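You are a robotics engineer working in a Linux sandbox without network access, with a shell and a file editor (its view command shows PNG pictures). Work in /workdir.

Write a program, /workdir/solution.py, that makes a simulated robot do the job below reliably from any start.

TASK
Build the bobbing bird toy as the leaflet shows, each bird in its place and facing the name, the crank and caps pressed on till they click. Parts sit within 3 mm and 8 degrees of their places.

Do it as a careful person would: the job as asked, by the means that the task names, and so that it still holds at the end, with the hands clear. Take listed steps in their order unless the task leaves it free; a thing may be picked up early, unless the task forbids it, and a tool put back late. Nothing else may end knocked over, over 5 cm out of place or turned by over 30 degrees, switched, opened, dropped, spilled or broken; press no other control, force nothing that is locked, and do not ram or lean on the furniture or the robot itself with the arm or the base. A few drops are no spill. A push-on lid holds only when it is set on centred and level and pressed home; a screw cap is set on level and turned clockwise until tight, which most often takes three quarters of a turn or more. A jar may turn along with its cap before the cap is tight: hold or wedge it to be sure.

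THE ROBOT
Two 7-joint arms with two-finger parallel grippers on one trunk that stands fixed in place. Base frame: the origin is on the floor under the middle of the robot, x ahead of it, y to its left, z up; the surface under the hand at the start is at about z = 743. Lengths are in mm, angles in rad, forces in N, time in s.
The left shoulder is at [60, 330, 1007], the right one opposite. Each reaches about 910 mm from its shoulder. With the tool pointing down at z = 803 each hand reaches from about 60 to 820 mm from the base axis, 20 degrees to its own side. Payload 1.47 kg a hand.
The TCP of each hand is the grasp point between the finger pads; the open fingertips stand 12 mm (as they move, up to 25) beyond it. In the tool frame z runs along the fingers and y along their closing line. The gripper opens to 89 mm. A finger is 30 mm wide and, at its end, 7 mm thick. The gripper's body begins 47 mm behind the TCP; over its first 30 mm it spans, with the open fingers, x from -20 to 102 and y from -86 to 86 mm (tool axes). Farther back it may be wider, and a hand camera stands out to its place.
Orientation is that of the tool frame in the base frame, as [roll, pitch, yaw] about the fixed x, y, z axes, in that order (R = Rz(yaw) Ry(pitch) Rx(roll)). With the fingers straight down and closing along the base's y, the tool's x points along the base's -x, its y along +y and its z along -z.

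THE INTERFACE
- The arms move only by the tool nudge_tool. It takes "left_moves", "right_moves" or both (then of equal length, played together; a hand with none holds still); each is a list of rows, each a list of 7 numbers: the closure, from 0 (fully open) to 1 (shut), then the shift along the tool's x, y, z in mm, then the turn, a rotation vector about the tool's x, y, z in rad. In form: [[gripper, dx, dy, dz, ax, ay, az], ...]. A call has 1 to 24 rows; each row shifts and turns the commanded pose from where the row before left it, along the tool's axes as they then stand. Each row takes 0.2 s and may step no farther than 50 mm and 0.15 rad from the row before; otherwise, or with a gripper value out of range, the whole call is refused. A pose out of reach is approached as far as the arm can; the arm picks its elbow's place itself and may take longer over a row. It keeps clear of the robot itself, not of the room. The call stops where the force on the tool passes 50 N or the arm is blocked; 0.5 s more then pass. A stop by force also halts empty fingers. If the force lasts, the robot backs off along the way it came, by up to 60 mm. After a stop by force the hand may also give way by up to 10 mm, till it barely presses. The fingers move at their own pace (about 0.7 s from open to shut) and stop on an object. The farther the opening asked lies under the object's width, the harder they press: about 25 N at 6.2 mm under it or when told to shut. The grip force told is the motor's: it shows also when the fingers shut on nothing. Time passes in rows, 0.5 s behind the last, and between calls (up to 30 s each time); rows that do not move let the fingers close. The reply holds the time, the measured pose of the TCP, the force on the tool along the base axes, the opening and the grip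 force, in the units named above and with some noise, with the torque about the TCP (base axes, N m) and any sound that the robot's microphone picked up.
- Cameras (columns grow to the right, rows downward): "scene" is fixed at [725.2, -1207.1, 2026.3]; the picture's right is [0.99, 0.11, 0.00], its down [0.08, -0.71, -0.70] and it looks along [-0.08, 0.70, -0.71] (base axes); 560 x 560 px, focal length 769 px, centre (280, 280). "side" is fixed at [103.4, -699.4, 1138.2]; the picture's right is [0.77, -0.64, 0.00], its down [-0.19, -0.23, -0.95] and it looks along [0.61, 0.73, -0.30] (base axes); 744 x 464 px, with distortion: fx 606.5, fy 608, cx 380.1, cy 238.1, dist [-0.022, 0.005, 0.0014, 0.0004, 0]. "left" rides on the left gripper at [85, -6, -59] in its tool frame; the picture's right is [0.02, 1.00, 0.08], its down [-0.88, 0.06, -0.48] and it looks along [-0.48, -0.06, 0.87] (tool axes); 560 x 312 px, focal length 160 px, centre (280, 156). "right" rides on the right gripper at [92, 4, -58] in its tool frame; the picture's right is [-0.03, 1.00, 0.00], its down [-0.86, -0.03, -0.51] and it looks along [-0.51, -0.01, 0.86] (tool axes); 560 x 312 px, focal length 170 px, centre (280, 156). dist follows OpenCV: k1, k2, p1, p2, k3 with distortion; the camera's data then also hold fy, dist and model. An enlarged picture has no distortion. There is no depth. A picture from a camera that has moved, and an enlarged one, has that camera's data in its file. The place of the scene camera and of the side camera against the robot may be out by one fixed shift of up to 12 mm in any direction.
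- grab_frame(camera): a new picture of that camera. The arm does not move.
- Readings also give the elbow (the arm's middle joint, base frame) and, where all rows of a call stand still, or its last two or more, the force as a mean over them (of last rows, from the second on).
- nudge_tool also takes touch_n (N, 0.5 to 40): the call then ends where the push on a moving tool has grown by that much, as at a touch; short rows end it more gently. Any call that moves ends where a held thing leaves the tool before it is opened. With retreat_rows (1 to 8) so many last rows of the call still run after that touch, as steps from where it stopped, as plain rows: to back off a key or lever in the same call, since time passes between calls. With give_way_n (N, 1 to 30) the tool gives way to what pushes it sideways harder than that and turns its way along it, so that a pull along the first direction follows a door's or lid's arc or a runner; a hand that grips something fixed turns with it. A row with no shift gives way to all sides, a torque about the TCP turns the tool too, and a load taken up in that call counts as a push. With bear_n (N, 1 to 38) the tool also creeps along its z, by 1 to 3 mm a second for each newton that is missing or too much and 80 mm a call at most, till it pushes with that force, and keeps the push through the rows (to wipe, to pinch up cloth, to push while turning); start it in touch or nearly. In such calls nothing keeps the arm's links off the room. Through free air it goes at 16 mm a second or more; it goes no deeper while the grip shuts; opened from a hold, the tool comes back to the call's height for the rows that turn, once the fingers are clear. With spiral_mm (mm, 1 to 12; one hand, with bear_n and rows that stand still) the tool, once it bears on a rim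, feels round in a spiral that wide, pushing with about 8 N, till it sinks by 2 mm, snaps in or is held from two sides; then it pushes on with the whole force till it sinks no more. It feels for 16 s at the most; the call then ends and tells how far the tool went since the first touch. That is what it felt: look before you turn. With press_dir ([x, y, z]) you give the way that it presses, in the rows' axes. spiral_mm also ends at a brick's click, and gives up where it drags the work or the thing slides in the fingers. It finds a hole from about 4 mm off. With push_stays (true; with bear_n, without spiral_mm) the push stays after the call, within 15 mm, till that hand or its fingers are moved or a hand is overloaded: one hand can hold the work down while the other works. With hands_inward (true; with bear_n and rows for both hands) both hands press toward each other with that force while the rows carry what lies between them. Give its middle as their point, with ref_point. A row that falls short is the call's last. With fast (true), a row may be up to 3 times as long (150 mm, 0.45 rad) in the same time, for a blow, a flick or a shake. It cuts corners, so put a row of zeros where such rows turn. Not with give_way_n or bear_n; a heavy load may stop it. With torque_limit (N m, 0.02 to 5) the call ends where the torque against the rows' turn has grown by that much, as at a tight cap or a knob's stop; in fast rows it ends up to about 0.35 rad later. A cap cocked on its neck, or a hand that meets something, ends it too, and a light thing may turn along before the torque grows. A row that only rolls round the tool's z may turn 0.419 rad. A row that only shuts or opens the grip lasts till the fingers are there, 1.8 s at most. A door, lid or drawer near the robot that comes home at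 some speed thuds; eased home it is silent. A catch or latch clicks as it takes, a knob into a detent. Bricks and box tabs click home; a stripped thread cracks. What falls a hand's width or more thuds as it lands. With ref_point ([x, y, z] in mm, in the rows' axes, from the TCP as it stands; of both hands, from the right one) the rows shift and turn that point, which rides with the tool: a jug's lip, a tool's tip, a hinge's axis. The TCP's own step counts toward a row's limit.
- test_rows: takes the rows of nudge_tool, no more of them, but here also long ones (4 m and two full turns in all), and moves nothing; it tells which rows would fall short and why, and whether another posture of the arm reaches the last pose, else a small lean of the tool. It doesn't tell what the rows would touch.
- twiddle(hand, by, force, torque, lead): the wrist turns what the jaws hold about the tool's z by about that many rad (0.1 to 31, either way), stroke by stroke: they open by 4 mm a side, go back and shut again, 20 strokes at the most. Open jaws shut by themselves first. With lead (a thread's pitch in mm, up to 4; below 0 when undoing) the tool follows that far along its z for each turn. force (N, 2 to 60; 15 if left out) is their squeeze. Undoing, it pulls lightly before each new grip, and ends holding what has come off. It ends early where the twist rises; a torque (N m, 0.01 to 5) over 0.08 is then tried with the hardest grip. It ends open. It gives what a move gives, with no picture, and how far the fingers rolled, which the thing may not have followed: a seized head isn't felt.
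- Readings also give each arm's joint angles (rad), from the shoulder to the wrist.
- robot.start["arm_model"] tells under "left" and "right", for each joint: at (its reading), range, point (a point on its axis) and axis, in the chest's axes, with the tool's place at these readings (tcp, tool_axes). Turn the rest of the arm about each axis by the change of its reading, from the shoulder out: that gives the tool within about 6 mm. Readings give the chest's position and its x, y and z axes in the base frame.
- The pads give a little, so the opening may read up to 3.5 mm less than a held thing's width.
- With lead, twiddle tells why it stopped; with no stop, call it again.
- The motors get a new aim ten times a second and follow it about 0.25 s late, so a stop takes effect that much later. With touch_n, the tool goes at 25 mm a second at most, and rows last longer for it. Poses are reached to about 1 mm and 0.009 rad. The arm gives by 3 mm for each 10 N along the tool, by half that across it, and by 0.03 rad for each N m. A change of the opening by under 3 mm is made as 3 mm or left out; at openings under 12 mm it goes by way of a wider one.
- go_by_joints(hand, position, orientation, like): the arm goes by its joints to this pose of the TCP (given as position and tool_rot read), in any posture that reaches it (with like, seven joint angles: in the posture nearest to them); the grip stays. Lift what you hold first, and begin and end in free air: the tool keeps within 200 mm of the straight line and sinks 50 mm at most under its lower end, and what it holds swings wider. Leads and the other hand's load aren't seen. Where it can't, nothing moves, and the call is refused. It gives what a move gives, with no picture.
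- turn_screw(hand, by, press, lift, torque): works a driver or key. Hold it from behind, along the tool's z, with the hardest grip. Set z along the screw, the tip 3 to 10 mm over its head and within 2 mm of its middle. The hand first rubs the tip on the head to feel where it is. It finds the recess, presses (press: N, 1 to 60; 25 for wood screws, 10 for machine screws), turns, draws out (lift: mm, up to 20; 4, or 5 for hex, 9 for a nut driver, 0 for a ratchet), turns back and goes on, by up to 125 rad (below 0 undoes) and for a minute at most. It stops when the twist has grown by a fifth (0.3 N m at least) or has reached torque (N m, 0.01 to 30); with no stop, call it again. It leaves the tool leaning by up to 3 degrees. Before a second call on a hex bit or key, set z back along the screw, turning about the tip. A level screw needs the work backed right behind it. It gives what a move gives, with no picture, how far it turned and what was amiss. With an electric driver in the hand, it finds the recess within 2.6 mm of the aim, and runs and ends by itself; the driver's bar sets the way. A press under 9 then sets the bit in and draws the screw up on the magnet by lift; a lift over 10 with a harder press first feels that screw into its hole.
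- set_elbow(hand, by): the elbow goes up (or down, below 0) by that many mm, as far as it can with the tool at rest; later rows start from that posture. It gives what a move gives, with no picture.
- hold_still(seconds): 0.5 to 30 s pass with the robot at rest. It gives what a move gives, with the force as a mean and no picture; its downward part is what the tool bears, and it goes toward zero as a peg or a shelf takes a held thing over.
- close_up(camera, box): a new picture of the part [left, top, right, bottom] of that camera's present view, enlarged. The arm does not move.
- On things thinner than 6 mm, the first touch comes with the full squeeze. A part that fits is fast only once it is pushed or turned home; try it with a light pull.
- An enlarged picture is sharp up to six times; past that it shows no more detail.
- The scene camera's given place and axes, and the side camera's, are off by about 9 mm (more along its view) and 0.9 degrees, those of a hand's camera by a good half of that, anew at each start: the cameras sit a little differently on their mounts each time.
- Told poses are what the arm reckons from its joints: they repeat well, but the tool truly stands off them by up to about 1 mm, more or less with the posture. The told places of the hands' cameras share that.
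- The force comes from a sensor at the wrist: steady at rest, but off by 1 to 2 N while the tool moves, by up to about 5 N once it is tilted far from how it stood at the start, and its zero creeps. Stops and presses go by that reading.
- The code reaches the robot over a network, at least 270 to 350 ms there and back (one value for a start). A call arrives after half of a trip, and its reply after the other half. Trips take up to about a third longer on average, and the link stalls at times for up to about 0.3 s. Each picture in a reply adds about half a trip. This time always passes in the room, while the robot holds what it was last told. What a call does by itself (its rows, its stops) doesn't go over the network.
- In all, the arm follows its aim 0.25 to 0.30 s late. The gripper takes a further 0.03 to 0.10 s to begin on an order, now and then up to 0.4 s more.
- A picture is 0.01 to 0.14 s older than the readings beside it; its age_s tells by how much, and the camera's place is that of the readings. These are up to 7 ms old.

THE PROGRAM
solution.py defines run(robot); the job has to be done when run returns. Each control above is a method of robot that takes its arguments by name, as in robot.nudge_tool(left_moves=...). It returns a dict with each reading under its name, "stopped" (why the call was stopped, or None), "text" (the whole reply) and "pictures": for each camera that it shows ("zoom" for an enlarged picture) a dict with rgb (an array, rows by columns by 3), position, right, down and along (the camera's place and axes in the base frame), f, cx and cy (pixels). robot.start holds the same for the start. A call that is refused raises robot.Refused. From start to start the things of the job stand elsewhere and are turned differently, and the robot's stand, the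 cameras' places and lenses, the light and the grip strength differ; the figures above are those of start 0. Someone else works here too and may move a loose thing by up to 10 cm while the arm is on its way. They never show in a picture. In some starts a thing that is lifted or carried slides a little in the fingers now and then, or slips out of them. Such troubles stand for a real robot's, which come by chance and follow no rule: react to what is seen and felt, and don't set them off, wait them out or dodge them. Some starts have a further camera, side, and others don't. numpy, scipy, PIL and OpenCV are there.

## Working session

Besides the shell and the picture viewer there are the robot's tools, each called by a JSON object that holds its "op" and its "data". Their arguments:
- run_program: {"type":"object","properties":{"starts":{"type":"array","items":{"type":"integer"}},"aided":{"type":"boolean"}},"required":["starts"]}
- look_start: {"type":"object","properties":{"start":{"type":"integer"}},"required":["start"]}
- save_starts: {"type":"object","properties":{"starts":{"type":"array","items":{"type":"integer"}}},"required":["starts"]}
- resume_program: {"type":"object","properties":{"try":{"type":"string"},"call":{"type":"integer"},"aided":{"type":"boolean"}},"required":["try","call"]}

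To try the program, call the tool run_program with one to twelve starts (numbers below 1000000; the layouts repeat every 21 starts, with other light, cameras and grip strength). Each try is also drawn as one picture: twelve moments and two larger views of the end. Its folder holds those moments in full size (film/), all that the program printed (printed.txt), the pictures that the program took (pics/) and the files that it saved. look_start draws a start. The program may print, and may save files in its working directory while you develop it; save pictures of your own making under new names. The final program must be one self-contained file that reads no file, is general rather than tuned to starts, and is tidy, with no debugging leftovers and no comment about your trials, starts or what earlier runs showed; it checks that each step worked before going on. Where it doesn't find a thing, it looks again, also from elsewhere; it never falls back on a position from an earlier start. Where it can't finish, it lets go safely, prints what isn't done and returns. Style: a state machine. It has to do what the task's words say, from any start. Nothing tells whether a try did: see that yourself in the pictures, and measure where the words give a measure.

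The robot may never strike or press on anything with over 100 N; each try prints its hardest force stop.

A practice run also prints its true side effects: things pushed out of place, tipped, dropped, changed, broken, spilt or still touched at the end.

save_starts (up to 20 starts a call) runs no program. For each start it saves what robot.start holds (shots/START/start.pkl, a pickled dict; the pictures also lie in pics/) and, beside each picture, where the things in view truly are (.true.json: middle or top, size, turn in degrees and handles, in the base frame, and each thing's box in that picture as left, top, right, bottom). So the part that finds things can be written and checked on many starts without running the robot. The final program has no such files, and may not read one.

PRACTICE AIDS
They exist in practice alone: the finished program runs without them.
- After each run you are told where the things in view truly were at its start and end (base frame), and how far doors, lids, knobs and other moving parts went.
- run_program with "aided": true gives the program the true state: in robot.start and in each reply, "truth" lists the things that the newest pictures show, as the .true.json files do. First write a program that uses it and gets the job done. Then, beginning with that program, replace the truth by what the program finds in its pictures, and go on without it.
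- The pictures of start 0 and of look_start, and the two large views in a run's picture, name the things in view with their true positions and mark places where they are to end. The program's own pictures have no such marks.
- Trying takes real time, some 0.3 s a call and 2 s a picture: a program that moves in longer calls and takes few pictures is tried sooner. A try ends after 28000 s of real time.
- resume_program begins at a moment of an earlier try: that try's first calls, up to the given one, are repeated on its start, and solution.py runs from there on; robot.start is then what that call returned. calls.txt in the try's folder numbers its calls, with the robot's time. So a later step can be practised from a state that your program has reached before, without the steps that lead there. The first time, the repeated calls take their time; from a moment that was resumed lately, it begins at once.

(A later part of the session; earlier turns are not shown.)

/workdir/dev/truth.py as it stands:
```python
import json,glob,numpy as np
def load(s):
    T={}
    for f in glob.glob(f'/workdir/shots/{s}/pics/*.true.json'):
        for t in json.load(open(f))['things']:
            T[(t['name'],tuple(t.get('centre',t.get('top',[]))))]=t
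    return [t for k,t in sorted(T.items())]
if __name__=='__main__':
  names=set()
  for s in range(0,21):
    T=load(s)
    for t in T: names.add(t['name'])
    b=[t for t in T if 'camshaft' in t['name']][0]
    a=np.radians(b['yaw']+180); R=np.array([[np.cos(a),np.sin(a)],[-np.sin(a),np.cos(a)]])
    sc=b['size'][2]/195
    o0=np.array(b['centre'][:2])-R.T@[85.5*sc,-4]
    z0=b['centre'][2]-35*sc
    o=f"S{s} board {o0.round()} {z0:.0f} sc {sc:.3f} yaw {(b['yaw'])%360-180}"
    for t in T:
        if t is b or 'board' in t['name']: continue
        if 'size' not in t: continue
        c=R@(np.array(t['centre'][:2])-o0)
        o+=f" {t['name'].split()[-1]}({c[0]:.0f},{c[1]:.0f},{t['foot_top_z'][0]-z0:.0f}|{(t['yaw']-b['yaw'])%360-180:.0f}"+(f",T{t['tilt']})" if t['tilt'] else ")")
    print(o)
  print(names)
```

{"op": "run_program", "data": {"starts": [147,158,159,154,151,152,155,160]}}

```text
start 147: the program ran to its end; ended at 889 s after 459 calls; force stops 0; side effects: none; picture: runs/024_start147/film.png
truly, at the start (base frame, mm): toy frame middle [616.0, -107.0, 803.0], turned 90.0 degrees; camshaft middle [755.0, -81.0, 778.0], turned 176.0 degrees; guide deck middle [535.0, 124.0, 763.0], turned -136.0 degrees; push rod middle [762.0, 205.0, 783.0], turned 79.0 degrees; whittled bird middle [608.0, -396.0, 778.0], turned 91.0 degrees; push rod middle [734.0, 162.0, 783.0], turned 8.0 degrees; whittled bird middle [730.0, -225.0, 778.0], turned -49.0 degrees; push rod middle [731.0, 120.0, 783.0], turned -117.0 degrees; whittled bird middle [741.0, -288.0, 778.0], turned 88.0 degrees; acorn cap middle [764.0, 287.0, 751.0], turned -1.0 degrees; acorn cap middle [637.0, 88.0, 764.0], turned 161.0 degrees; crank disc middle [586.0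, -270.0, 773.0], turned -4.0 degrees; duster middle [553.0, -506.0, 762.0], its own corners [[640.0, -515.0, 743.0], [522.0, -568.0, 743.0], [559.0, -458.0, 743.0], [617.0, -497.0, 781.0]], 18% lying open; bobbing bird toy project board middle [670.0, -71.0, 761.0], turned -94.0 degrees
truly, at the end (base frame, mm): toy frame middle [615.0, -104.0, 803.0], turned 89.0 degrees; camshaft middle [615.0, -101.0, 799.0], turned 179.0 degrees; guide deck middle [615.0, -104.0, 832.0], turned 89.0 degrees; push rod middle [616.0, -56.0, 841.0], turned 89.0 degrees; whittled bird middle [610.0, -151.0, 887.0], turned 89.0 degrees; push rod middle [614.0, -152.0, 845.0], turned -1.0 degrees; whittled bird middle [610.0, -104.0, 882.0], turned 89.0 degrees; push rod middle [615.0, -104.0, 840.0], turned -91.0 degrees; whittled bird middle [614.0, -56.0, 883.0], turned 88.0 degrees; acorn cap middle [598.0, -23.0, 850.0], turned -178.0 degrees; acorn cap middle [594.0, -185.0, 850.0], turned 150.0 degrees; crank disc middle [617.0, 2.0, 798.0], turned -1.0 degrees; duster middle [553.0, -506.0, 762.0], its own corners [[640.0, -515.0, 743.0], [522.0, -568.0, 743.0], [559.0, -458.0, 743.0], [617.0, -497.0, 781.0]], 18% lying open
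The toy is built.
sim 889 s, real 1122 s, cpu 135 s, calls 459, peak 289 MB

start 158: the program ran to its end; ended at 1235 s after 644 calls; force stops 0; side effects: none; picture: runs/024_start158/film.png
truly, at the start (base frame, mm): toy frame middle [610.0, -123.0, 803.0], turned 74.0 degrees; camshaft middle [733.0, -48.0, 777.0], turned 3.0 degrees; guide deck middle [509.0, 143.0, 762.0], turned 40.0 degrees; push rod middle [701.0, 243.0, 783.0], turned -173.0 degrees; whittled bird middle [772.0, -348.0, 778.0], turned 151.0 degrees; push rod middle [704.0, 194.0, 783.0], turned 7.0 degrees; whittled bird middle [778.0, -285.0, 778.0], turned -85.0 degrees; push rod middle [707.0, 145.0, 783.0], turned -173.0 degrees; whittled bird middle [735.0, -209.0, 778.0], turned -121.0 degrees; acorn cap middle [700.0, 328.0, 750.0], turned -141.0 degrees; acorn cap middle [658.0, 90.0, 763.0], turned 175.0 degrees; crank disc middle [588.0, -263.0, 773.0], turned 3.0 degrees
truly, at the end (base frame, mm): toy frame middle [625.0, -127.0, 803.0], turned 63.0 degrees; camshaft middle [627.0, -124.0, 799.0], turned 153.0 degrees; guide deck middle [625.0, -127.0, 833.0], turned 63.0 degrees; push rod middle [648.0, -84.0, 842.0], turned -117.0 degrees; whittled bird middle [602.0, -170.0, 889.0], turned 63.0 degrees; push rod middle [603.0, -171.0, 846.0], turned 63.0 degrees; whittled bird middle [621.0, -125.0, 884.0], turned 63.0 degrees; push rod middle [625.0, -127.0, 842.0], turned -117.0 degrees; whittled bird middle [646.0, -83.0, 885.0], turned 61.0 degrees; acorn cap middle [646.0, -44.0, 851.0], turned 91.0 degrees; acorn cap middle [570.0, -192.0, 851.0], turned 145.0 degrees; crank disc middle [676.0, -31.0, 798.0], turned 153.0 degrees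; duster middle [594.0, -496.0, 760.0], its own corners [[682.0, -495.0, 742.0], [572.0, -561.0, 742.0], [593.0, -447.0, 742.0], [658.0, -479.0, 778.0]], 18% lying open
rod: the left hand was stopped: stopped (left hand): the held thing left the tool; the commanded pose is now the measured one
white bird: the right hand was stopped: stopped (right hand): the held thing left the tool; the commanded pose is now the measured one
green bird: the right hand was stopped: stopped in row 5 (right hand): the held thing left the tool; the commanded pose is now the measured one
green bird: the frame isn't where it should be
The toy is built.
sim 1235 s, real 1460 s, cpu 191 s, calls 644, peak 288 MB

start 159: the program ran to its end; ended at 842 s after 448 calls; force stops 0; side effects: none; picture: runs/024_start159/film.png
truly, at the start (base frame, mm): toy frame middle [653.0, 11.0, 811.0], turned 91.0 degrees; camshaft middle [761.0, -79.0, 786.0], turned -178.0 degrees; guide deck middle [528.0, 97.0, 770.0], turned 71.0 degrees; push rod middle [735.0, 211.0, 791.0], turned 6.0 degrees; whittled bird middle [634.0, -395.0, 786.0], turned -56.0 degrees; push rod middle [737.0, 163.0, 791.0], turned 6.0 degrees; whittled bird middle [770.0, -374.0, 786.0], turned 126.0 degrees; push rod middle [739.0, 114.0, 791.0], turned 97.0 degrees; whittled bird middle [682.0, -318.0, 786.0], turned 44.0 degrees; acorn cap middle [688.0, 203.0, 771.0], turned -170.0 degrees; acorn cap middle [820.0, 7.0, 771.0], turned 59.0 degrees; crank disc middle [611.0, -291.0, 781.0], turned 2.0 degrees; bobbing bird toy project board middle [673.0, -79.0, 768.0], turned -88.0 degrees
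truly, at the end (base frame, mm): toy frame middle [652.0, 14.0, 811.0], turned 90.0 degrees; camshaft middle [652.0, 17.0, 807.0], turned 180.0 degrees; guide deck middle [652.0, 13.0, 841.0], turned 90.0 degrees; push rod middle [652.0, -35.0, 854.0], turned 0.0 degrees; whittled bird middle [651.0, -35.0, 897.0], turned 90.0 degrees; push rod middle [651.0, 13.0, 849.0], turned 0.0 degrees; whittled bird middle [648.0, 14.0, 892.0], turned 90.0 degrees; push rod middle [652.0, 62.0, 850.0], turned 90.0 degrees; whittled bird middle [651.0, 62.0, 893.0], turned 90.0 degrees; acorn cap middle [632.0, -69.0, 859.0], turned 98.0 degrees; acorn cap middle [632.0, 97.0, 859.0], turned 40.0 degrees; crank disc middle [652.0, 122.0, 806.0], turned 0.0 degrees; duster middle [619.0, -535.0, 769.0], its own corners [[707.0, -536.0, 750.0], [595.0, -599.0, 750.0], [621.0, -486.0, 750.0], [683.0, -520.0, 788.0]], 18% lying open
The toy is built.
sim 842 s, real 1065 s, cpu 110 s, calls 448, peak 285 MB

start 154: the program ran to its end; ended at 782 s after 457 calls; force stops 0; side effects: none; picture: runs/024_start154/film.png
truly, at the start (base frame, mm): toy frame middle [646.0, 24.0, 805.0], turned -91.0 degrees; camshaft middle [788.0, 65.0, 776.0], turned 39.0 degrees; guide deck middle [545.0, 260.0, 765.0], turned -95.0 degrees; push rod middle [727.0, 324.0, 785.0], turned 166.0 degrees; whittled bird middle [814.0, -171.0, 780.0], turned -108.0 degrees; push rod middle [752.0, 285.0, 785.0], turned 95.0 degrees; whittled bird middle [718.0, -112.0, 780.0], turned 24.0 degrees; push rod middle [756.0, 235.0, 785.0], turned 95.0 degrees; whittled bird middle [699.0, -245.0, 780.0], turned 162.0 degrees; acorn cap middle [717.0, 413.0, 753.0], turned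 179.0 degrees; acorn cap middle [811.0, 263.0, 765.0], turned 143.0 degrees; crank disc middle [647.0, -179.0, 775.0], turned 5.0 degrees; bobbing bird toy project board middle [699.0, 38.0, 763.0], turned -85.0 degrees
truly, at the end (base frame, mm): toy frame middle [645.0, 24.0, 805.0], turned -91.0 degrees; camshaft middle [645.0, 21.0, 802.0], turned 178.0 degrees; guide deck middle [645.0, 23.0, 835.0], turned -91.0 degrees; push rod middle [646.0, 73.0, 849.0], turned 89.0 degrees; whittled bird middle [647.0, 73.0, 892.0], turned -92.0 degrees; push rod middle [646.0, 24.0, 845.0], turned 89.0 degrees; whittled bird middle [649.0, 24.0, 888.0], turned -92.0 degrees; push rod middle [644.0, -25.0, 845.0], turned 88.0 degrees; whittled bird middle [645.0, -26.0, 888.0], turned -91.0 degrees; acorn cap middle [667.0, 107.0, 854.0], turned 178.0 degrees; acorn cap middle [663.0, -60.0, 854.0], turned 109.0 degrees; crank disc middle [643.0, -85.0, 801.0], turned -1.0 degrees; duster middle [660.0, -409.0, 763.0], its own corners [[747.0, -405.0, 744.0], [639.0, -475.0, 744.0], [657.0, -361.0, 744.0], [722.0, -390.0, 782.0]], 17% lying open
The toy is built.
sim 781 s, real 961 s, cpu 110 s, calls 457, peak 301 MB

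start 151: the program ran to its end; ended at 721 s after 391 calls; force stops 0; side effects: none; picture: runs/024_start151/film.png
truly, at the start (base frame, mm): toy frame middle [550.0, -47.0, 797.0], turned -91.0 degrees; camshaft middle [692.0, -74.0, 772.0], turned -180.0 degrees; guide deck middle [459.0, -5.0, 756.0], turned 80.0 degrees; push rod middle [676.0, 220.0, 777.0], turned 84.0 degrees; whittled bird middle [753.0, -347.0, 772.0], turned -49.0 degrees; push rod middle [677.0, 171.0, 777.0], turned 175.0 degrees; whittled bird middle [571.0, -334.0, 772.0], turned 58.0 degrees; push rod middle [648.0, 128.0, 777.0], turned -164.0 degrees; whittled bird middle [683.0, -232.0, 772.0], turned 115.0 degrees; acorn cap middle [740.0, 186.0, 757.0], turned 104.0 degrees; acorn cap middle [636.0, -31.0, 757.0], turned -35.0 degrees; crank disc middle [534.0, -281.0, 767.0], turned 0.0 degrees; bobbing bird toy project board middle [604.0, -70.0, 754.0], turned -90.0 degrees
truly, at the end (base frame, mm): toy frame middle [549.0, -46.0, 797.0], turned -92.0 degrees; camshaft middle [549.0, -49.0, 793.0], turned 178.0 degrees; guide deck middle [550.0, -46.0, 827.0], turned -92.0 degrees; push rod middle [550.0, -46.0, 836.0], turned 88.0 degrees; whittled bird middle [555.0, 3.0, 884.0], turned -92.0 degrees; push rod middle [552.0, 3.0, 841.0], turned 178.0 degrees; whittled bird middle [553.0, -46.0, 879.0], turned -92.0 degrees; push rod middle [548.0, -96.0, 836.0], turned 178.0 degrees; whittled bird middle [550.0, -96.0, 879.0], turned -92.0 degrees; acorn cap middle [567.0, -130.0, 846.0], turned 74.0 degrees; acorn cap middle [571.0, 37.0, 846.0], turned -25.0 degrees; crank disc middle [547.0, -155.0, 792.0], turned -1.0 degrees; duster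 middle [528.0, -512.0, 755.0], its own corners [[615.0, -515.0, 736.0], [502.0, -576.0, 737.0], [530.0, -464.0, 736.0], [591.0, -499.0, 774.0]], 18% lying open
The toy is built.
sim 721 s, real 937 s, cpu 98 s, calls 391, peak 308 MB

start 152: the program ran to its end; ended at 640 s after 347 calls; force stops 0; side effects: none; picture: runs/024_start152/film.png
truly, at the start (base frame, mm): toy frame middle [588.0, -88.0, 802.0], turned -97.0 degrees; camshaft middle [721.0, -81.0, 776.0], turned 179.0 degrees; guide deck middle [482.0, 144.0, 760.0], turned -78.0 degrees; push rod middle [691.0, 223.0, 781.0], turned -164.0 degrees; whittled bird middle [769.0, -318.0, 776.0], turned -164.0 degrees; push rod middle [711.0, 168.0, 781.0], turned 95.0 degrees; whittled bird middle [651.0, -382.0, 776.0], turned -42.0 degrees; push rod middle [710.0, 118.0, 781.0], turned 89.0 degrees; whittled bird middle [653.0, -265.0, 776.0], turned 54.0 degrees; acorn cap middle [650.0, 226.0, 761.0], turned -28.0 degrees; acorn cap middle [785.0, -11.0, 761.0], turned 157.0 degrees; crank disc middle [555.0, -287.0, 771.0], turned -1.0 degrees; bobbing bird toy project board middle [631.0, -75.0, 758.0], turned -91.0 degrees; duster middle [544.0, -515.0, 759.0], its own corners [[631.0, -520.0, 740.0], [517.0, -579.0, 740.0], [547.0, -467.0, 740.0], [609.0, -504.0, 776.0]], 18% lying open
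truly, at the end (base frame, mm): toy frame middle [588.0, -87.0, 802.0], turned -97.0 degrees; camshaft middle [587.0, -91.0, 798.0], turned 173.0 degrees; guide deck middle [588.0, -87.0, 832.0], turned -97.0 degrees; push rod middle [593.0, -37.0, 846.0], turned 173.0 degrees; whittled bird middle [594.0, -38.0, 890.0], turned -97.0 degrees; push rod middle [588.0, -87.0, 841.0], turned 83.0 degrees; whittled bird middle [591.0, -87.0, 885.0], turned -97.0 degrees; push rod middle [581.0, -136.0, 841.0], turned 83.0 degrees; whittled bird middle [582.0, -136.0, 885.0], turned -98.0 degrees; acorn cap middle [618.0, -6.0, 851.0], turned -52.0 degrees; acorn cap middle [597.0, -174.0, 851.0], turned 163.0 degrees; crank disc middle [574.0, -197.0, 797.0], turned -7.0 degrees; duster middle [544.0, -515.0, 759.0], its own corners [[631.0, -520.0, 740.0], [517.0, -579.0, 740.0], [547.0, -467.0, 740.0], [609.0, -504.0, 776.0]], 18% lying open
cap: the fingers didn't close on it as they should
The toy is built.
sim 640 s, real 840 s, cpu 94 s, calls 347, peak 305 MB

start 155: the program ran to its end; ended at 1771 s after 1085 calls; force stops 0; side effects: none; picture: runs/024_start155/film.png
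truly, at the start (base frame, mm): toy frame middle [650.0, 65.0, 805.0], turned -101.0 degrees; camshaft middle [736.0, 41.0, 779.0], turned 175.0 degrees; guide deck middle [480.0, 235.0, 761.0], turned -129.0 degrees; push rod middle [723.0, 339.0, 784.0], turned 87.0 degrees; whittled bird middle [642.0, -246.0, 779.0], turned -92.0 degrees; push rod middle [741.0, 290.0, 784.0], turned 180.0 degrees; whittled bird middle [720.0, -311.0, 779.0], turned 88.0 degrees; push rod middle [737.0, 241.0, 784.0], turned -2.0 degrees; whittled bird middle [608.0, -173.0, 779.0], turned -15.0 degrees; acorn cap middle [678.0, 337.0, 764.0], turned -115.0 degrees; acorn cap middle [777.0, 235.0, 764.0], turned 126.0 degrees; crank disc middle [557.0, -155.0, 774.0], turned -5.0 degrees
truly, at the end (base frame, mm): toy frame middle [649.0, 64.0, 805.0], turned -101.0 degrees; camshaft middle [648.0, 61.0, 801.0], turned 169.0 degrees; guide deck middle [649.0, 64.0, 835.0], turned -101.0 degrees; push rod middle [723.0, 339.0, 784.0], turned 87.0 degrees; whittled bird middle [642.0, -246.0, 779.0], turned -92.0 degrees; push rod middle [741.0, 290.0, 784.0], turned 180.0 degrees; whittled bird middle [720.0, -311.0, 779.0], turned 88.0 degrees; push rod middle [737.0, 241.0, 784.0], turned -2.0 degrees; whittled bird middle [608.0, -173.0, 779.0], turned -15.0 degrees; acorn cap middle [685.0, 144.0, 854.0], turned -128.0 degrees; acorn cap middle [531.0, 7.0, 763.0], turned 30.0 degrees; crank disc middle [628.0, -45.0, 800.0], turned -11.0 degrees; duster middle [532.0, -381.0, 762.0], its own corners [[619.0, -392.0, 743.0], [501.0, -443.0, 743.0], [538.0, -333.0, 743.0], [598.0, -374.0, 779.0]], 18% lying open; yellow plug middle [346.0, -577.0, 749.0], turned -95.0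 degrees
camshaft: it isn't seen in the fingers
cap: the left hand was stopped: stopped in row 6 (left hand): the held thing left the tool; the commanded pose is now the measured one
cap: the left hand was stopped: stopped in row 6 (left hand): the held thing left the tool; the commanded pose is now the measured one
cap: the cap isn't where it should be
cap: the cap isn't where it should be
cap: it isn't found
cap: the cap isn't where it should be
cap: it isn't found
cap: it isn't found
cap: it isn't found
Not done: cap, rod, rod, rod, red bird, white bird, green bird
sim 1771 s, real 1926 s, cpu 416 s, calls 1085, peak 332 MB

start 160: the program ran to its end; ended at 777 s after 432 calls; force stops 0; side effects: none; picture: runs/024_start160/film.png
truly, at the start (base frame, mm): toy frame middle [642.0, -1.0, 798.0], turned -86.0 degrees; camshaft middle [762.0, -10.0, 773.0], turned 173.0 degrees; guide deck middle [551.0, 274.0, 758.0], turned 5.0 degrees; push rod middle [759.0, 280.0, 778.0], turned 66.0 degrees; whittled bird middle [743.0, -332.0, 774.0], turned -113.0 degrees; push rod middle [775.0, 227.0, 778.0], turned -4.0 degrees; whittled bird middle [627.0, -313.0, 774.0], turned 84.0 degrees; push rod middle [770.0, 180.0, 778.0], turned 175.0 degrees; whittled bird middle [629.0, -148.0, 774.0], turned 89.0 degrees; acorn cap middle [731.0, 296.0, 759.0], turned -41.0 degrees; acorn cap middle [737.0, 146.0, 759.0], turned 160.0 degrees; crank disc middle [586.0, -191.0, 769.0], turned -7.0 degrees; bobbing bird toy project board middle [677.0, 4.0, 756.0], turned -97.0 degrees; duster middle [544.0, -433.0, 758.0], its own corners [[630.0, -446.0, 739.0], [510.0, -493.0, 739.0], [551.0, -385.0, 739.0], [608.0, -427.0, 776.0]], 18%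 lying open
truly, at the end (base frame, mm): toy frame middle [642.0, -2.0, 798.0], turned -86.0 degrees; camshaft middle [642.0, -5.0, 794.0], turned -176.0 degrees; guide deck middle [642.0, -3.0, 827.0], turned -86.0 degrees; push rod middle [639.0, 45.0, 840.0], turned 4.0 degrees; whittled bird middle [643.0, 45.0, 882.0], turned -87.0 degrees; push rod middle [642.0, -2.0, 836.0], turned 4.0 degrees; whittled bird middle [646.0, -2.0, 877.0], turned -86.0 degrees; push rod middle [645.0, -50.0, 836.0], turned -176.0 degrees; whittled bird middle [647.0, -50.0, 877.0], turned -86.0 degrees; acorn cap middle [656.0, 80.0, 845.0], turned -65.0 degrees; acorn cap middle [666.0, -82.0, 845.0], turned 101.0 degrees; crank disc middle [649.0, -107.0, 793.0], turned -177.0 degrees; duster middle [544.0, -433.0, 758.0], its own corners [[630.0, -446.0, 739.0], [510.0, -493.0, 739.0], [551.0, -385.0, 739.0], [608.0, -427.0, 776.0]], 18% lying open; yellow plug middle [373.0, -612.0, 745.0], turned -136.0 degrees; yellow lead middle [278.0, -575.0, 742.0]
The toy is built.
sim 776 s, real 979 s, cpu 120 s, calls 432, peak 302 MB
```

```bash
cd /workdir && grep -n "TROUBLE\|found cap\|hold cap\|refit cap\|check cap" runs/024_start155/log.txt | cut -c1-220; ls runs/024_start155 | head -20
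```

```text
33:[58] found cap 0.98 [776.86 235.68 764.67] [0.99 0.1  0.  ] [-0. -0.  1.]
34:[58] found cap 0.97 [677.07 337.96 764.67] [1.   0.05 0.  ] [-0. -0.  1.]
50:[65] TROUBLE it isn't seen in the fingers
66:[77] refit cap 1.0 [ 0.04  0.1  -0.  ] [  0.    -0.   -14.73]
67:[77] refit cap 1.0 [ 0.06  1.11 -0.66] [ 7.77 -4.   -2.15]
225:[169] hold cap 0.11 False left [  0.05  -1.     0.     0.    -0.    -1.   677.11 338.06 782.57] False
229:[172] refit cap 1.0 [-0.16 -0.31 -0.  ] [0. 0. 0.]
262:[192] refit cap 0.99 [ 0.81 -0.44  0.99] [-0.12  0.01  0.16]
263:[192] check cap [0.21 0.29 0.02]
266:[192] hold cap 0.9 False left [ -0.44  -0.89  -0.15   0.23   0.05  -0.97 778.16 232.66 786.47] False
270:[195] refit cap 0.84 [ 0.29 -0.78 -0.  ] [-0.  0.  0.]
276:[198] TROUBLE the left hand was stopped: stopped in row 6 (left hand): the held thing left the tool; the commanded pose is now the measured one
288:[210] refit cap 0.06 [-2.25  1.95  3.13] [16.56  3.28  2.75]
289:[210] found cap 0.81 [782.18 248.68 763.7 ] [-0. -0. -1.] [ 0.98  0.21 -0.  ]
291:[210] hold cap 5.09 False left [ -0.21   0.98  -0.     0.17   0.04  -0.98 783.01 248.86 786.68] [ -0.71   0.71   0.   528.09  -4.28 763.7 ]
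295:[213] refit cap 0.93 [0.55 1.64 0.  ] [-0.    0.    0.57]
301:[216] TROUBLE the left hand was stopped: stopped in row 6 (left hand): the held thing left the tool; the commanded pose is now the measured one
313:[228] refit cap 0.18 [-2.58 -1.36 11.84] [ 21.12 -16.67 -13.49]
323:[258] found cap 0.8 [807.21 251.13 763.72] [-0.85  0.15 -0.5 ] [ 0.51 -0.   -0.86]
325:[258] hold cap 25.69 False left [  0.1   -0.99   0.06   0.35  -0.02  -0.94 799.03 251.52 785.57] [  0.     0.    -1.   521.09   2.72 774.57]
330:[262] refit cap 0.87 [ 1.79  0.52 -0.  ] [-0.    0.    6.15]
346:[275] refit cap 0.99 [ 3.28 -1.25 -0.  ] [ 0.    0.   -3.67]
348:[275] hold cap 8.3 False right [ -0.75  -0.66  -0.     0.57  -0.65  -0.5  514.04  13.21 783.99] [ -0.5    0.87   0.   526.04  -5.85 774.7 ]
353:[279] refit cap 1.0 [-0.35 -0.32  0.  ] [-0.  0.  0.]
368:[291] refit cap 0.07 [-0.63 -0.1  -0.  ] [  0.     0.   -13.86]
369:[291] TROUBLE the cap isn't where it should be
379:[303] refit cap 0.56 [  9.6    4.09 -13.9 ] [-8.04 23.22  1.8 ]
410:[421] found cap 0.68 [533.06   1.84 763.7 ] [ 0. -0. -1.] [ 0.49 -0.87  0.  ]
412:[421] hold cap 4.35 False left [  0.87   0.49  -0.     0.    -0.    -1.   531.98   3.76 783.8 ] [ -0.71   0.71   0.   528.09  -4.28 763.7 ]
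417:[425] refit cap 0.4 [ 0.91  2.14 -0.  ] [0.   0.   1.15]
418:[425] TROUBLE the cap isn't where it should be
428:[437] refit cap 0.52 [-0.53  2.03  1.22] [-11.19 -38.11   6.99]
459:[554] TROUBLE it isn't found
500:[683] found cap 0.58 [532.77   2.64 763.7 ] [ 0. -0. -1.] [ 0.54 -0.84  0.  ]
502:[683] hold cap 4.35 False right [  0.84   0.54   0.     0.    -0.    -1.   531.58   4.5  783.8 ] [  -0.26    0.97    0.    534.32 -238.55  763.7 ]
506:[686] refit cap 0.4 [-0.06 -0.49  0.  ] [ 0.    0.   -2.22]
507:[686] TROUBLE the cap isn't where it should be
518:[699] refit cap 0.46 [-1.68  2.2  -2.3 ] [-17.72 -20.06   1.75]
549:[822] TROUBLE it isn't found
592:[950] TROUBLE it isn't found
632:[1082] TROUBLE it isn't found
calls.pkl
calls.txt
film
film.png
log.txt
pics
printed.txt
rec.pkl
s061_001.jpg
s065_002.jpg
s077_003.jpg
s077_004.jpg
s077_005.jpg
s077_006.jpg
s077_007.jpg
s077_008.jpg
s077_009.jpg
s077_010.jpg
s077_011.jpg
s077_012.jpg
```

View /workdir/runs/024_start155/film.png

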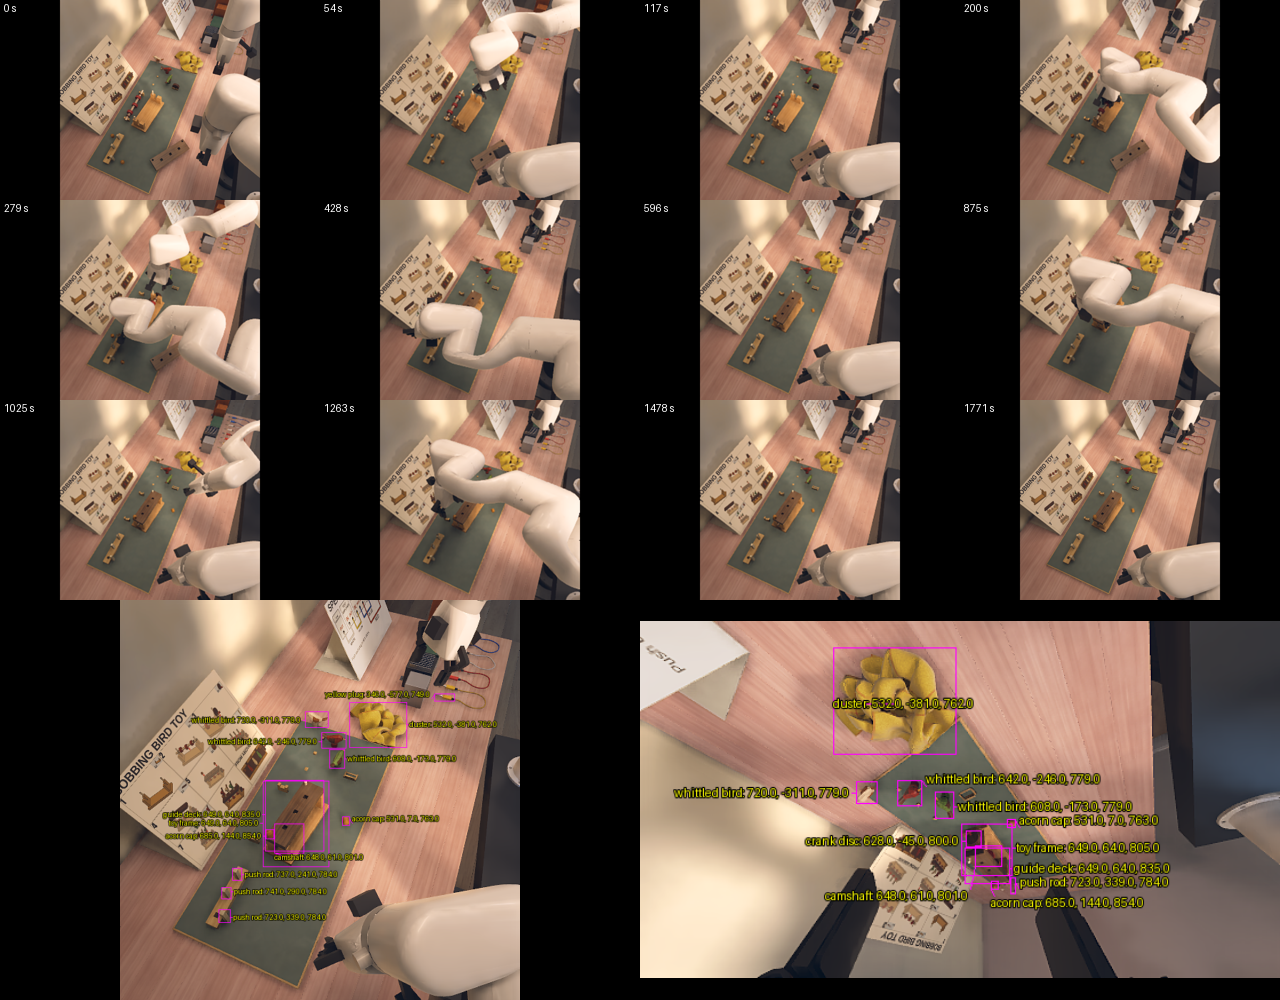

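```bash
cd /workdir && cat src/d_vision.py; sed -n 70,120p dev/env.py
```

```text
# --------------------------------------------------------------------------- pictures


def camera_pose(data):
    """The camera's pose as a picture's data tell it."""
    along = unit(data["along"])
    return frames(data["position"], unit(np.cross(data["down"], along)), along)


class Picture:
    """One picture, with its camera's pose and the bodies that may hide something in it."""

    SHADES = 100  # kept for each unit of the Lab colours

    def __init__(self, data, pose, screens=(), mat_tint=0.0):
        self.pose, self.screens, self.mat_tint = pose, list(screens), mat_tint
        self.f, self.centre = data["f"], np.array([data["cx"], data["cy"]]) - 0.5
        self.rgb = np.asarray(data["rgb"], np.uint8)
        self.size = np.array(self.rgb.shape[1::-1])
        lab = cv2.GaussianBlur(cv2.cvtColor(self.rgb / np.float32(255), cv2.COLOR_RGB2Lab), (0, 0), 0.7)
        self.lab = np.int16(lab * np.float32([1, 1.5, 1.5]) * self.SHADES)

    @property
    def eye(self):
        return self.pose[:3, 3]

    def project(self, points):
        local = (points - self.eye) @ self.pose[:3, :3]
        return self.centre + self.f * local[..., :2] / np.maximum(local[..., 2:], 1e-3)

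    def holds(self, pixels, border=2):
        return np.all((pixels >= border) & (pixels <= self.size - 1 - border), axis=-1)

    def pixels_per_mm(self, point):
        return self.f / max((point - self.eye) @ self.pose[:3, 2], 1.0)

    def shows(self, points, screens=(), margin=0.5):
        """Whether points lie in the picture and nothing known stands before them."""
        seen = self.holds(self.project(points))
        for shape, pose in self.screens + list(screens):
            back = inv(pose)
            seen[seen] = ~shape.hides(apply(back, points[seen]), apply(back, self.eye), margin)
        return seen

    def colours(self, points):
        return sample(self.rgb, self.project(points)) / 255

    def tints(self, points):
        return -np.diff(np.log(self.colours(points) + 0.02), axis=-1)

    def painted(self, points, tints):
        """How well (0 to 1) the colours seen at some points agree with a paint, or each with its own."""
        tints = np.asarray(tints)
        return 1 / (1 + (norm((self.tints(points) - self.mat_tint - tints[..., :2]) / tints[..., 2:]) / 2.4) ** 6)

    def edge_map(self, low, high, reach):
        """For each of eight directions, how clear an edge runs within reach (pixels) of each pixel in a window."""
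        reach, window = int(np.clip(round(reach), 1, 12)), self.lab[low[1]:high[1] + 1, low[0]:high[0] + 1]
        dx, dy = (cv2.Sobel(window, cv2.CV_32F, *order, scale=1 / 8 / self.SHADES) for order in ((1, 0), (0, 1)))
        even, odd = (dy * dy - dx * dx) @ np.ones(3, np.float32), (-2 * dx * dy) @ np.ones(3, np.float32)
        power = np.hypot(even, odd) + 1e-6
        clarity = np.clip(1.3 * (power ** 0.5 - 0.7) / (power ** 0.5 + 1.5), 0, 1)
        disc = cv2.getStructuringElement(cv2.MORPH_ELLIPSE, (2 * reach + 1, 2 * reach + 1))
        layers = []
        for angle in np.arange(8, dtype=np.float32) * np.float32(np.pi / 4):
            aligned = (even * np.cos(angle) + odd * np.sin(angle)) / power
            layer = np.uint8(255 * clarity * np.clip(2.5 * aligned - 1.2, 0, 1))
            near = cv2.blur(cv2.dilate(layer, disc), (reach | 1, reach | 1))
            layers.append(cv2.addWeighted(near, 0.78, layer, 0.22, 0))
        return np.array(layers)


def sample(image, pixels):
    """An image's values between its pixels, for an array of pixels of any form."""
    flat = pixels.reshape(-1, 2).astype(np.float32)
    padded = np.zeros((len(flat) // 1024 + 1, 1024, 2), np.float32)
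    padded.reshape(-1, 2)[:len(flat)] = flat
    values = cv2.remap(image, padded, None, cv2.INTER_LINEAR, borderMode=cv2.BORDER_REPLICATE)
    return values.reshape((-1,) + image.shape[2:])[:len(flat)].reshape(pixels.shape[:-1] + image.shape[2:])


class Outline:
    """The edges of a posed shape that a picture should show, and the picture's edges near them."""

    PEAKS = 3

    def __init__(self, picture, shape, pose, screens=()):
        index, weights = shape.seen_edges(apply(inv(pose), picture.eye))
        world = apply(pose, shape.points[index])
        seen = picture.shows(world, screens)
        self.picture, self.index, world = picture, index[seen], world[seen]
        self.points = shape.points[self.index]
        self.pixels = picture.project(world)
        along = picture.project(world + 0.1 * shape.tangents[self.index] @ pose[:3, :3].T) - self.pixels
        self.along = unit(along)
        self.across = self.along[:, ::-1] * [1, -1]
        self.weights = weights[seen] * shape.lengths[self.index] * norm(along) * 10

    def find_edges(self, reach):
        """Notes the clearest edges of the same direction within reach (pixels) of each sample."""
        steps = np.arange(-int(reach) - 2, int(reach) + 3)
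        grid = (self.pixels[:, None, None] + self.across[:, None, None] * steps[:, None]
                + self.along[:, None, None] * np.array([-1.5, 0, 1.5])[:, None, None])
        colours = sample(self.picture.lab, grid) / np.float32(Picture.SHADES)
        profile = colours.mean(1)
        slope = norm(profile[:, 2:] - profile[:, :-2]) / 2
        askew = norm(colours[:, 2, 2:-2] - colours[:, 0, 2:-2]) / 3
        before, here, after = slope[:, :-2], slope[:, 1:-1], slope[:, 2:]
        peak = (here > before) & (here >= after) & (askew < 0.6 * here)
        offsets = steps[2:-2] + 0.5 * (before - after) / np.minimum(before - 2 * here + after, -1e-6)
        strength = np.where(peak, np.maximum(here - 0.7, 0) / (here + 1.5), 0)
        best = np.argsort(-strength, axis=1)[:, :self.PEAKS]
        self.strength = np.take_along_axis(strength, best, 1)
        self.offsets = np.where(self.strength > 0, np.take_along_axis(offsets, best, 1), 0)
        return self

    def moved_by(self, pose):
        """How far (pixels) each sample moves across its edge when the shape takes this pose."""
        return dot(self.picture.project(apply(pose, self.points)) - self.pixels, self.across)

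    def misses(self, moved, spread):
        """The distance from each moved sample to its likeliest edge, and how likely that edge is."""
        gaps = self.offsets - moved[..., None]
        belief = self.strength / (1 + (gaps / spread) ** 2) ** 2
        best = belief.argmax(-1)[..., None]
        return np.take_along_axis(gaps, best, -1)[..., 0], np.take_along_axis(belief, best, -1)[..., 0]


def fit_edges(pictures, shape, place, doubts, reaches, screens=(), slack=0.3):
    """Finds the values x for which the shape, posed by place(x, picture), lies on the pictures' edges.

    doubts tell how far each value may stray from 0, reaches (mm) how far edges are sought round by
    round, and slack (mm) how far a camera may stand off its place. Returns x, and for each picture
    the share of the outline that was found.
    """
    n = len(doubts)
    doubts = np.r_[doubts, np.full(3 * len(pictures), slack)]
    x = np.zeros(len(doubts))

    def posed(values, k):
        return shift(*values[n + 3 * k:n + 3 * k + 3]) @ place(values[:n], pictures[k])

    for reach in reaches:
        views = []
        for k, picture in enumerate(pictures):
            pose = posed(x, k)
            zoom = picture.pixels_per_mm(apply(pose, shape.centre))
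            outline = Outline(picture, shape, pose, screens).find_edges(max(reach * zoom, 2.5))
            slopes = np.zeros((len(outline.points), len(x)))
            for j in [*range(n), *range(n + 3 * k, n + 3 * k + 3)]:
                slopes[:, j] = outline.moved_by(posed(x + 1e-4 * np.eye(len(x))[j], k)) / 1e-4
            views.append((outline, slopes, max(reach * zoom / 2, 0.8)))
        step = np.zeros(len(x))
        for _ in range(6):
            matrix, pull = np.diag(doubts ** -2.0), -x / doubts ** 2
            for outline, slopes, spread in views:
                moved = slopes @ step
                gaps, belief = outline.misses(moved, spread)
                weights = 0.3 * belief * outline.weights / spread ** 2
                matrix += slopes.T @ (slopes * weights[:, None])
                pull += slopes.T @ (weights * (gaps + moved))
            step = np.linalg.solve(matrix, pull)
        x += step
    found = [np.sum(outline.weights * np.minimum(outline.misses(slopes @ step, 2 * spread)[1] / 0.4, 1))
             / max(outline.weights.sum(), 20) for outline, slopes, spread in views]
    return x[:n], np.array(found)


def nudged(pose, x, about):
    """A pose shifted by x[:3] and turned by x[3:6] about a point given in its own axes."""
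    return shift(*x[:3]) @ turn(x[3:6], apply(pose, about)) @ pose



def match_edges(picture, shape, poses, spots, reach, count=64):
    """How much of the shape's outline a picture has, for each pose shifted to each of some nearby spots."""
    middle, corners = spots.mean(0), apply(poses, shape.corners).reshape(-1, 3)
    bounds = zip(spots.min(0) + corners.min(0) - reach, spots.max(0) + corners.max(0) + reach)
    pixels = np.clip(picture.project(np.array(list(itertools.product(*bounds)))), 0, picture.size - 1).astype(int)
    low, high = pixels.min(0), pixels.max(0)
    layers = picture.edge_map(low, high, reach * picture.pixels_per_mm(middle))
    shifts, centre = np.float32((spots - middle) @ picture.pose[:3, :3]), np.float32(picture.centre + 0.5 - low)
    scores = np.zeros((len(poses), len(spots)))
    for k, pose in enumerate(inv(picture.pose) @ shift(*middle) @ poses):
        index, weights = shape.edges_toward(inv(pose)[:3, 3])
        points, tangents = apply(pose, shape.points[index]), shape.tangents[index] @ pose[:3, :3].T
        along = tangents[:, :2] - points[:, :2] * tangents[:, 2:] / points[:, 2:]
        run = np.cumsum(weights * shape.lengths[index] * norm(along))
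        picked = np.searchsorted(run, (np.arange(count) + 0.5) * run[-1] / count)
        direction = np.round(np.arctan2(along[picked, 1], along[picked, 0]) * 8 / np.pi).astype(int) % 8
        x, y, z = np.float32(points[picked]).T[:, None] + shifts.T[..., None]
        columns = np.clip(picture.f * x / z + centre[0], 0, layers.shape[2] - 1).astype(int)
        rows = np.clip(picture.f * y / z + centre[1], 0, layers.shape[1] - 1).astype(int)
        scores[k] = layers[direction, rows, columns].mean(1) / 255
    return scores


def search(pictures, shape, poses, spots, reach, screens=(), count=1):
    """The likeliest distinct placings of a shape: one of the poses, shifted to one of the spots."""
    scores, views = np.zeros((len(poses), len(spots)), np.float32), np.full(len(spots), 0.3)
    cells = np.unique(spots[:, :2] // (40 * reach), axis=0, return_inverse=True)[1].ravel()
    middles = spots + apply(poses, shape.centre[None]).mean(0)
    for picture in pictures:
        seen = picture.shows(middles, screens)
        views += seen
        for cell in np.unique(cells[seen]):
            chosen = seen & (cells == cell)
            scores[:, chosen] += match_edges(picture, shape, poses, spots[chosen], reach)
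    best, found = scores.max(0, initial=0) / views, []
    while len(found) < count and best.max(initial=0) > 0:
        k = best.argmax()
        found.append((best[k], shift(*spots[k]) @ poses[scores[:, k].argmax()]))
        best[norm(spots - spots[k]) < 4 * reach] = 0
    return found


def grid(xs, ys, step, z=0.0):
    """Points spread over a level rectangle."""
    x, y = np.mgrid[xs[0]:xs[1] + 1e-6:step, ys[0]:ys[1] + 1e-6:step].reshape(2, -1)
    return np.c_[x, y, np.full(len(x), z)]


def headings(pose, degrees):
    """A pose turned about the upright through the origin by each of some angles."""
    return np.array([turn(Z * angle) @ pose for angle in np.radians(degrees)])
        inv_names={v:k for k,v in BIRD_NAMES.items()}
        job.steps=building_steps(job.frame,[inv_names[s[0]] for s in K['steps'][-3:]],b.scale)
        for s,(_,i,l) in zip(job.steps,K['steps']): s.part=P(i); s.loose=l
        job.step=None if K['step'] is None else job.steps[K['step']]
    if K['hold']: h=K['hold']; job.hold=Hold(h[0],P(h[1]),b.arms[h[2]],*h[3:])
    job.goal=K['goal']; return job
def views(R,job,a,b):
    """The mosaics taken in calls a..b."""
    out=[]; n=a-1; log=R['log']
    while n<min(b,len(log)):
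        if log[n][0]!='close_up': n+=1; continue
        last=[r for _,_,r in log[:n] if not isinstance(r,str) and 'left_position' in r][-1]
        side=log[n][1]['camera']; arm=job.bench.arms[side=='right']; m=n+1; B=lambda i:np.array(log[i][1]['box'])
        while m<len(log) and log[m][0]=='close_up' and log[m][1]['camera']==side and abs((B(m)[2]-B(m)[0])-(B(n)[2]-B(n)[0]))<1e-6 and (abs(B(m)[0]-B(m-1)[2])<1e-6 or abs(B(m)[1]-B(m-1)[3])<1e-6): m+=1
        shots=[dec(log[i][2]['pictures']['zoom']) for i in range(n,m)]; w=sum(abs(B(i)[1]-B(n)[1])<1e-6 for i in range(n,m))
        tool=camera_pose(shots[0])@inv(arm.told_mount)
        p=Picture({**shots[0],'rgb':np.vstack([np.hstack([s['rgb'] for s in shots[k:k+w]]) for k in range(0,len(shots),w)])},tool@arm.mount,[(arm.hand(last[side+'_finger_gap'])[0],tool)],arm.mat_tint)
        p.n=m; p.tiles=m-n; p.side=side; p.tool=tool; out.append(p); n=m
    return out
```

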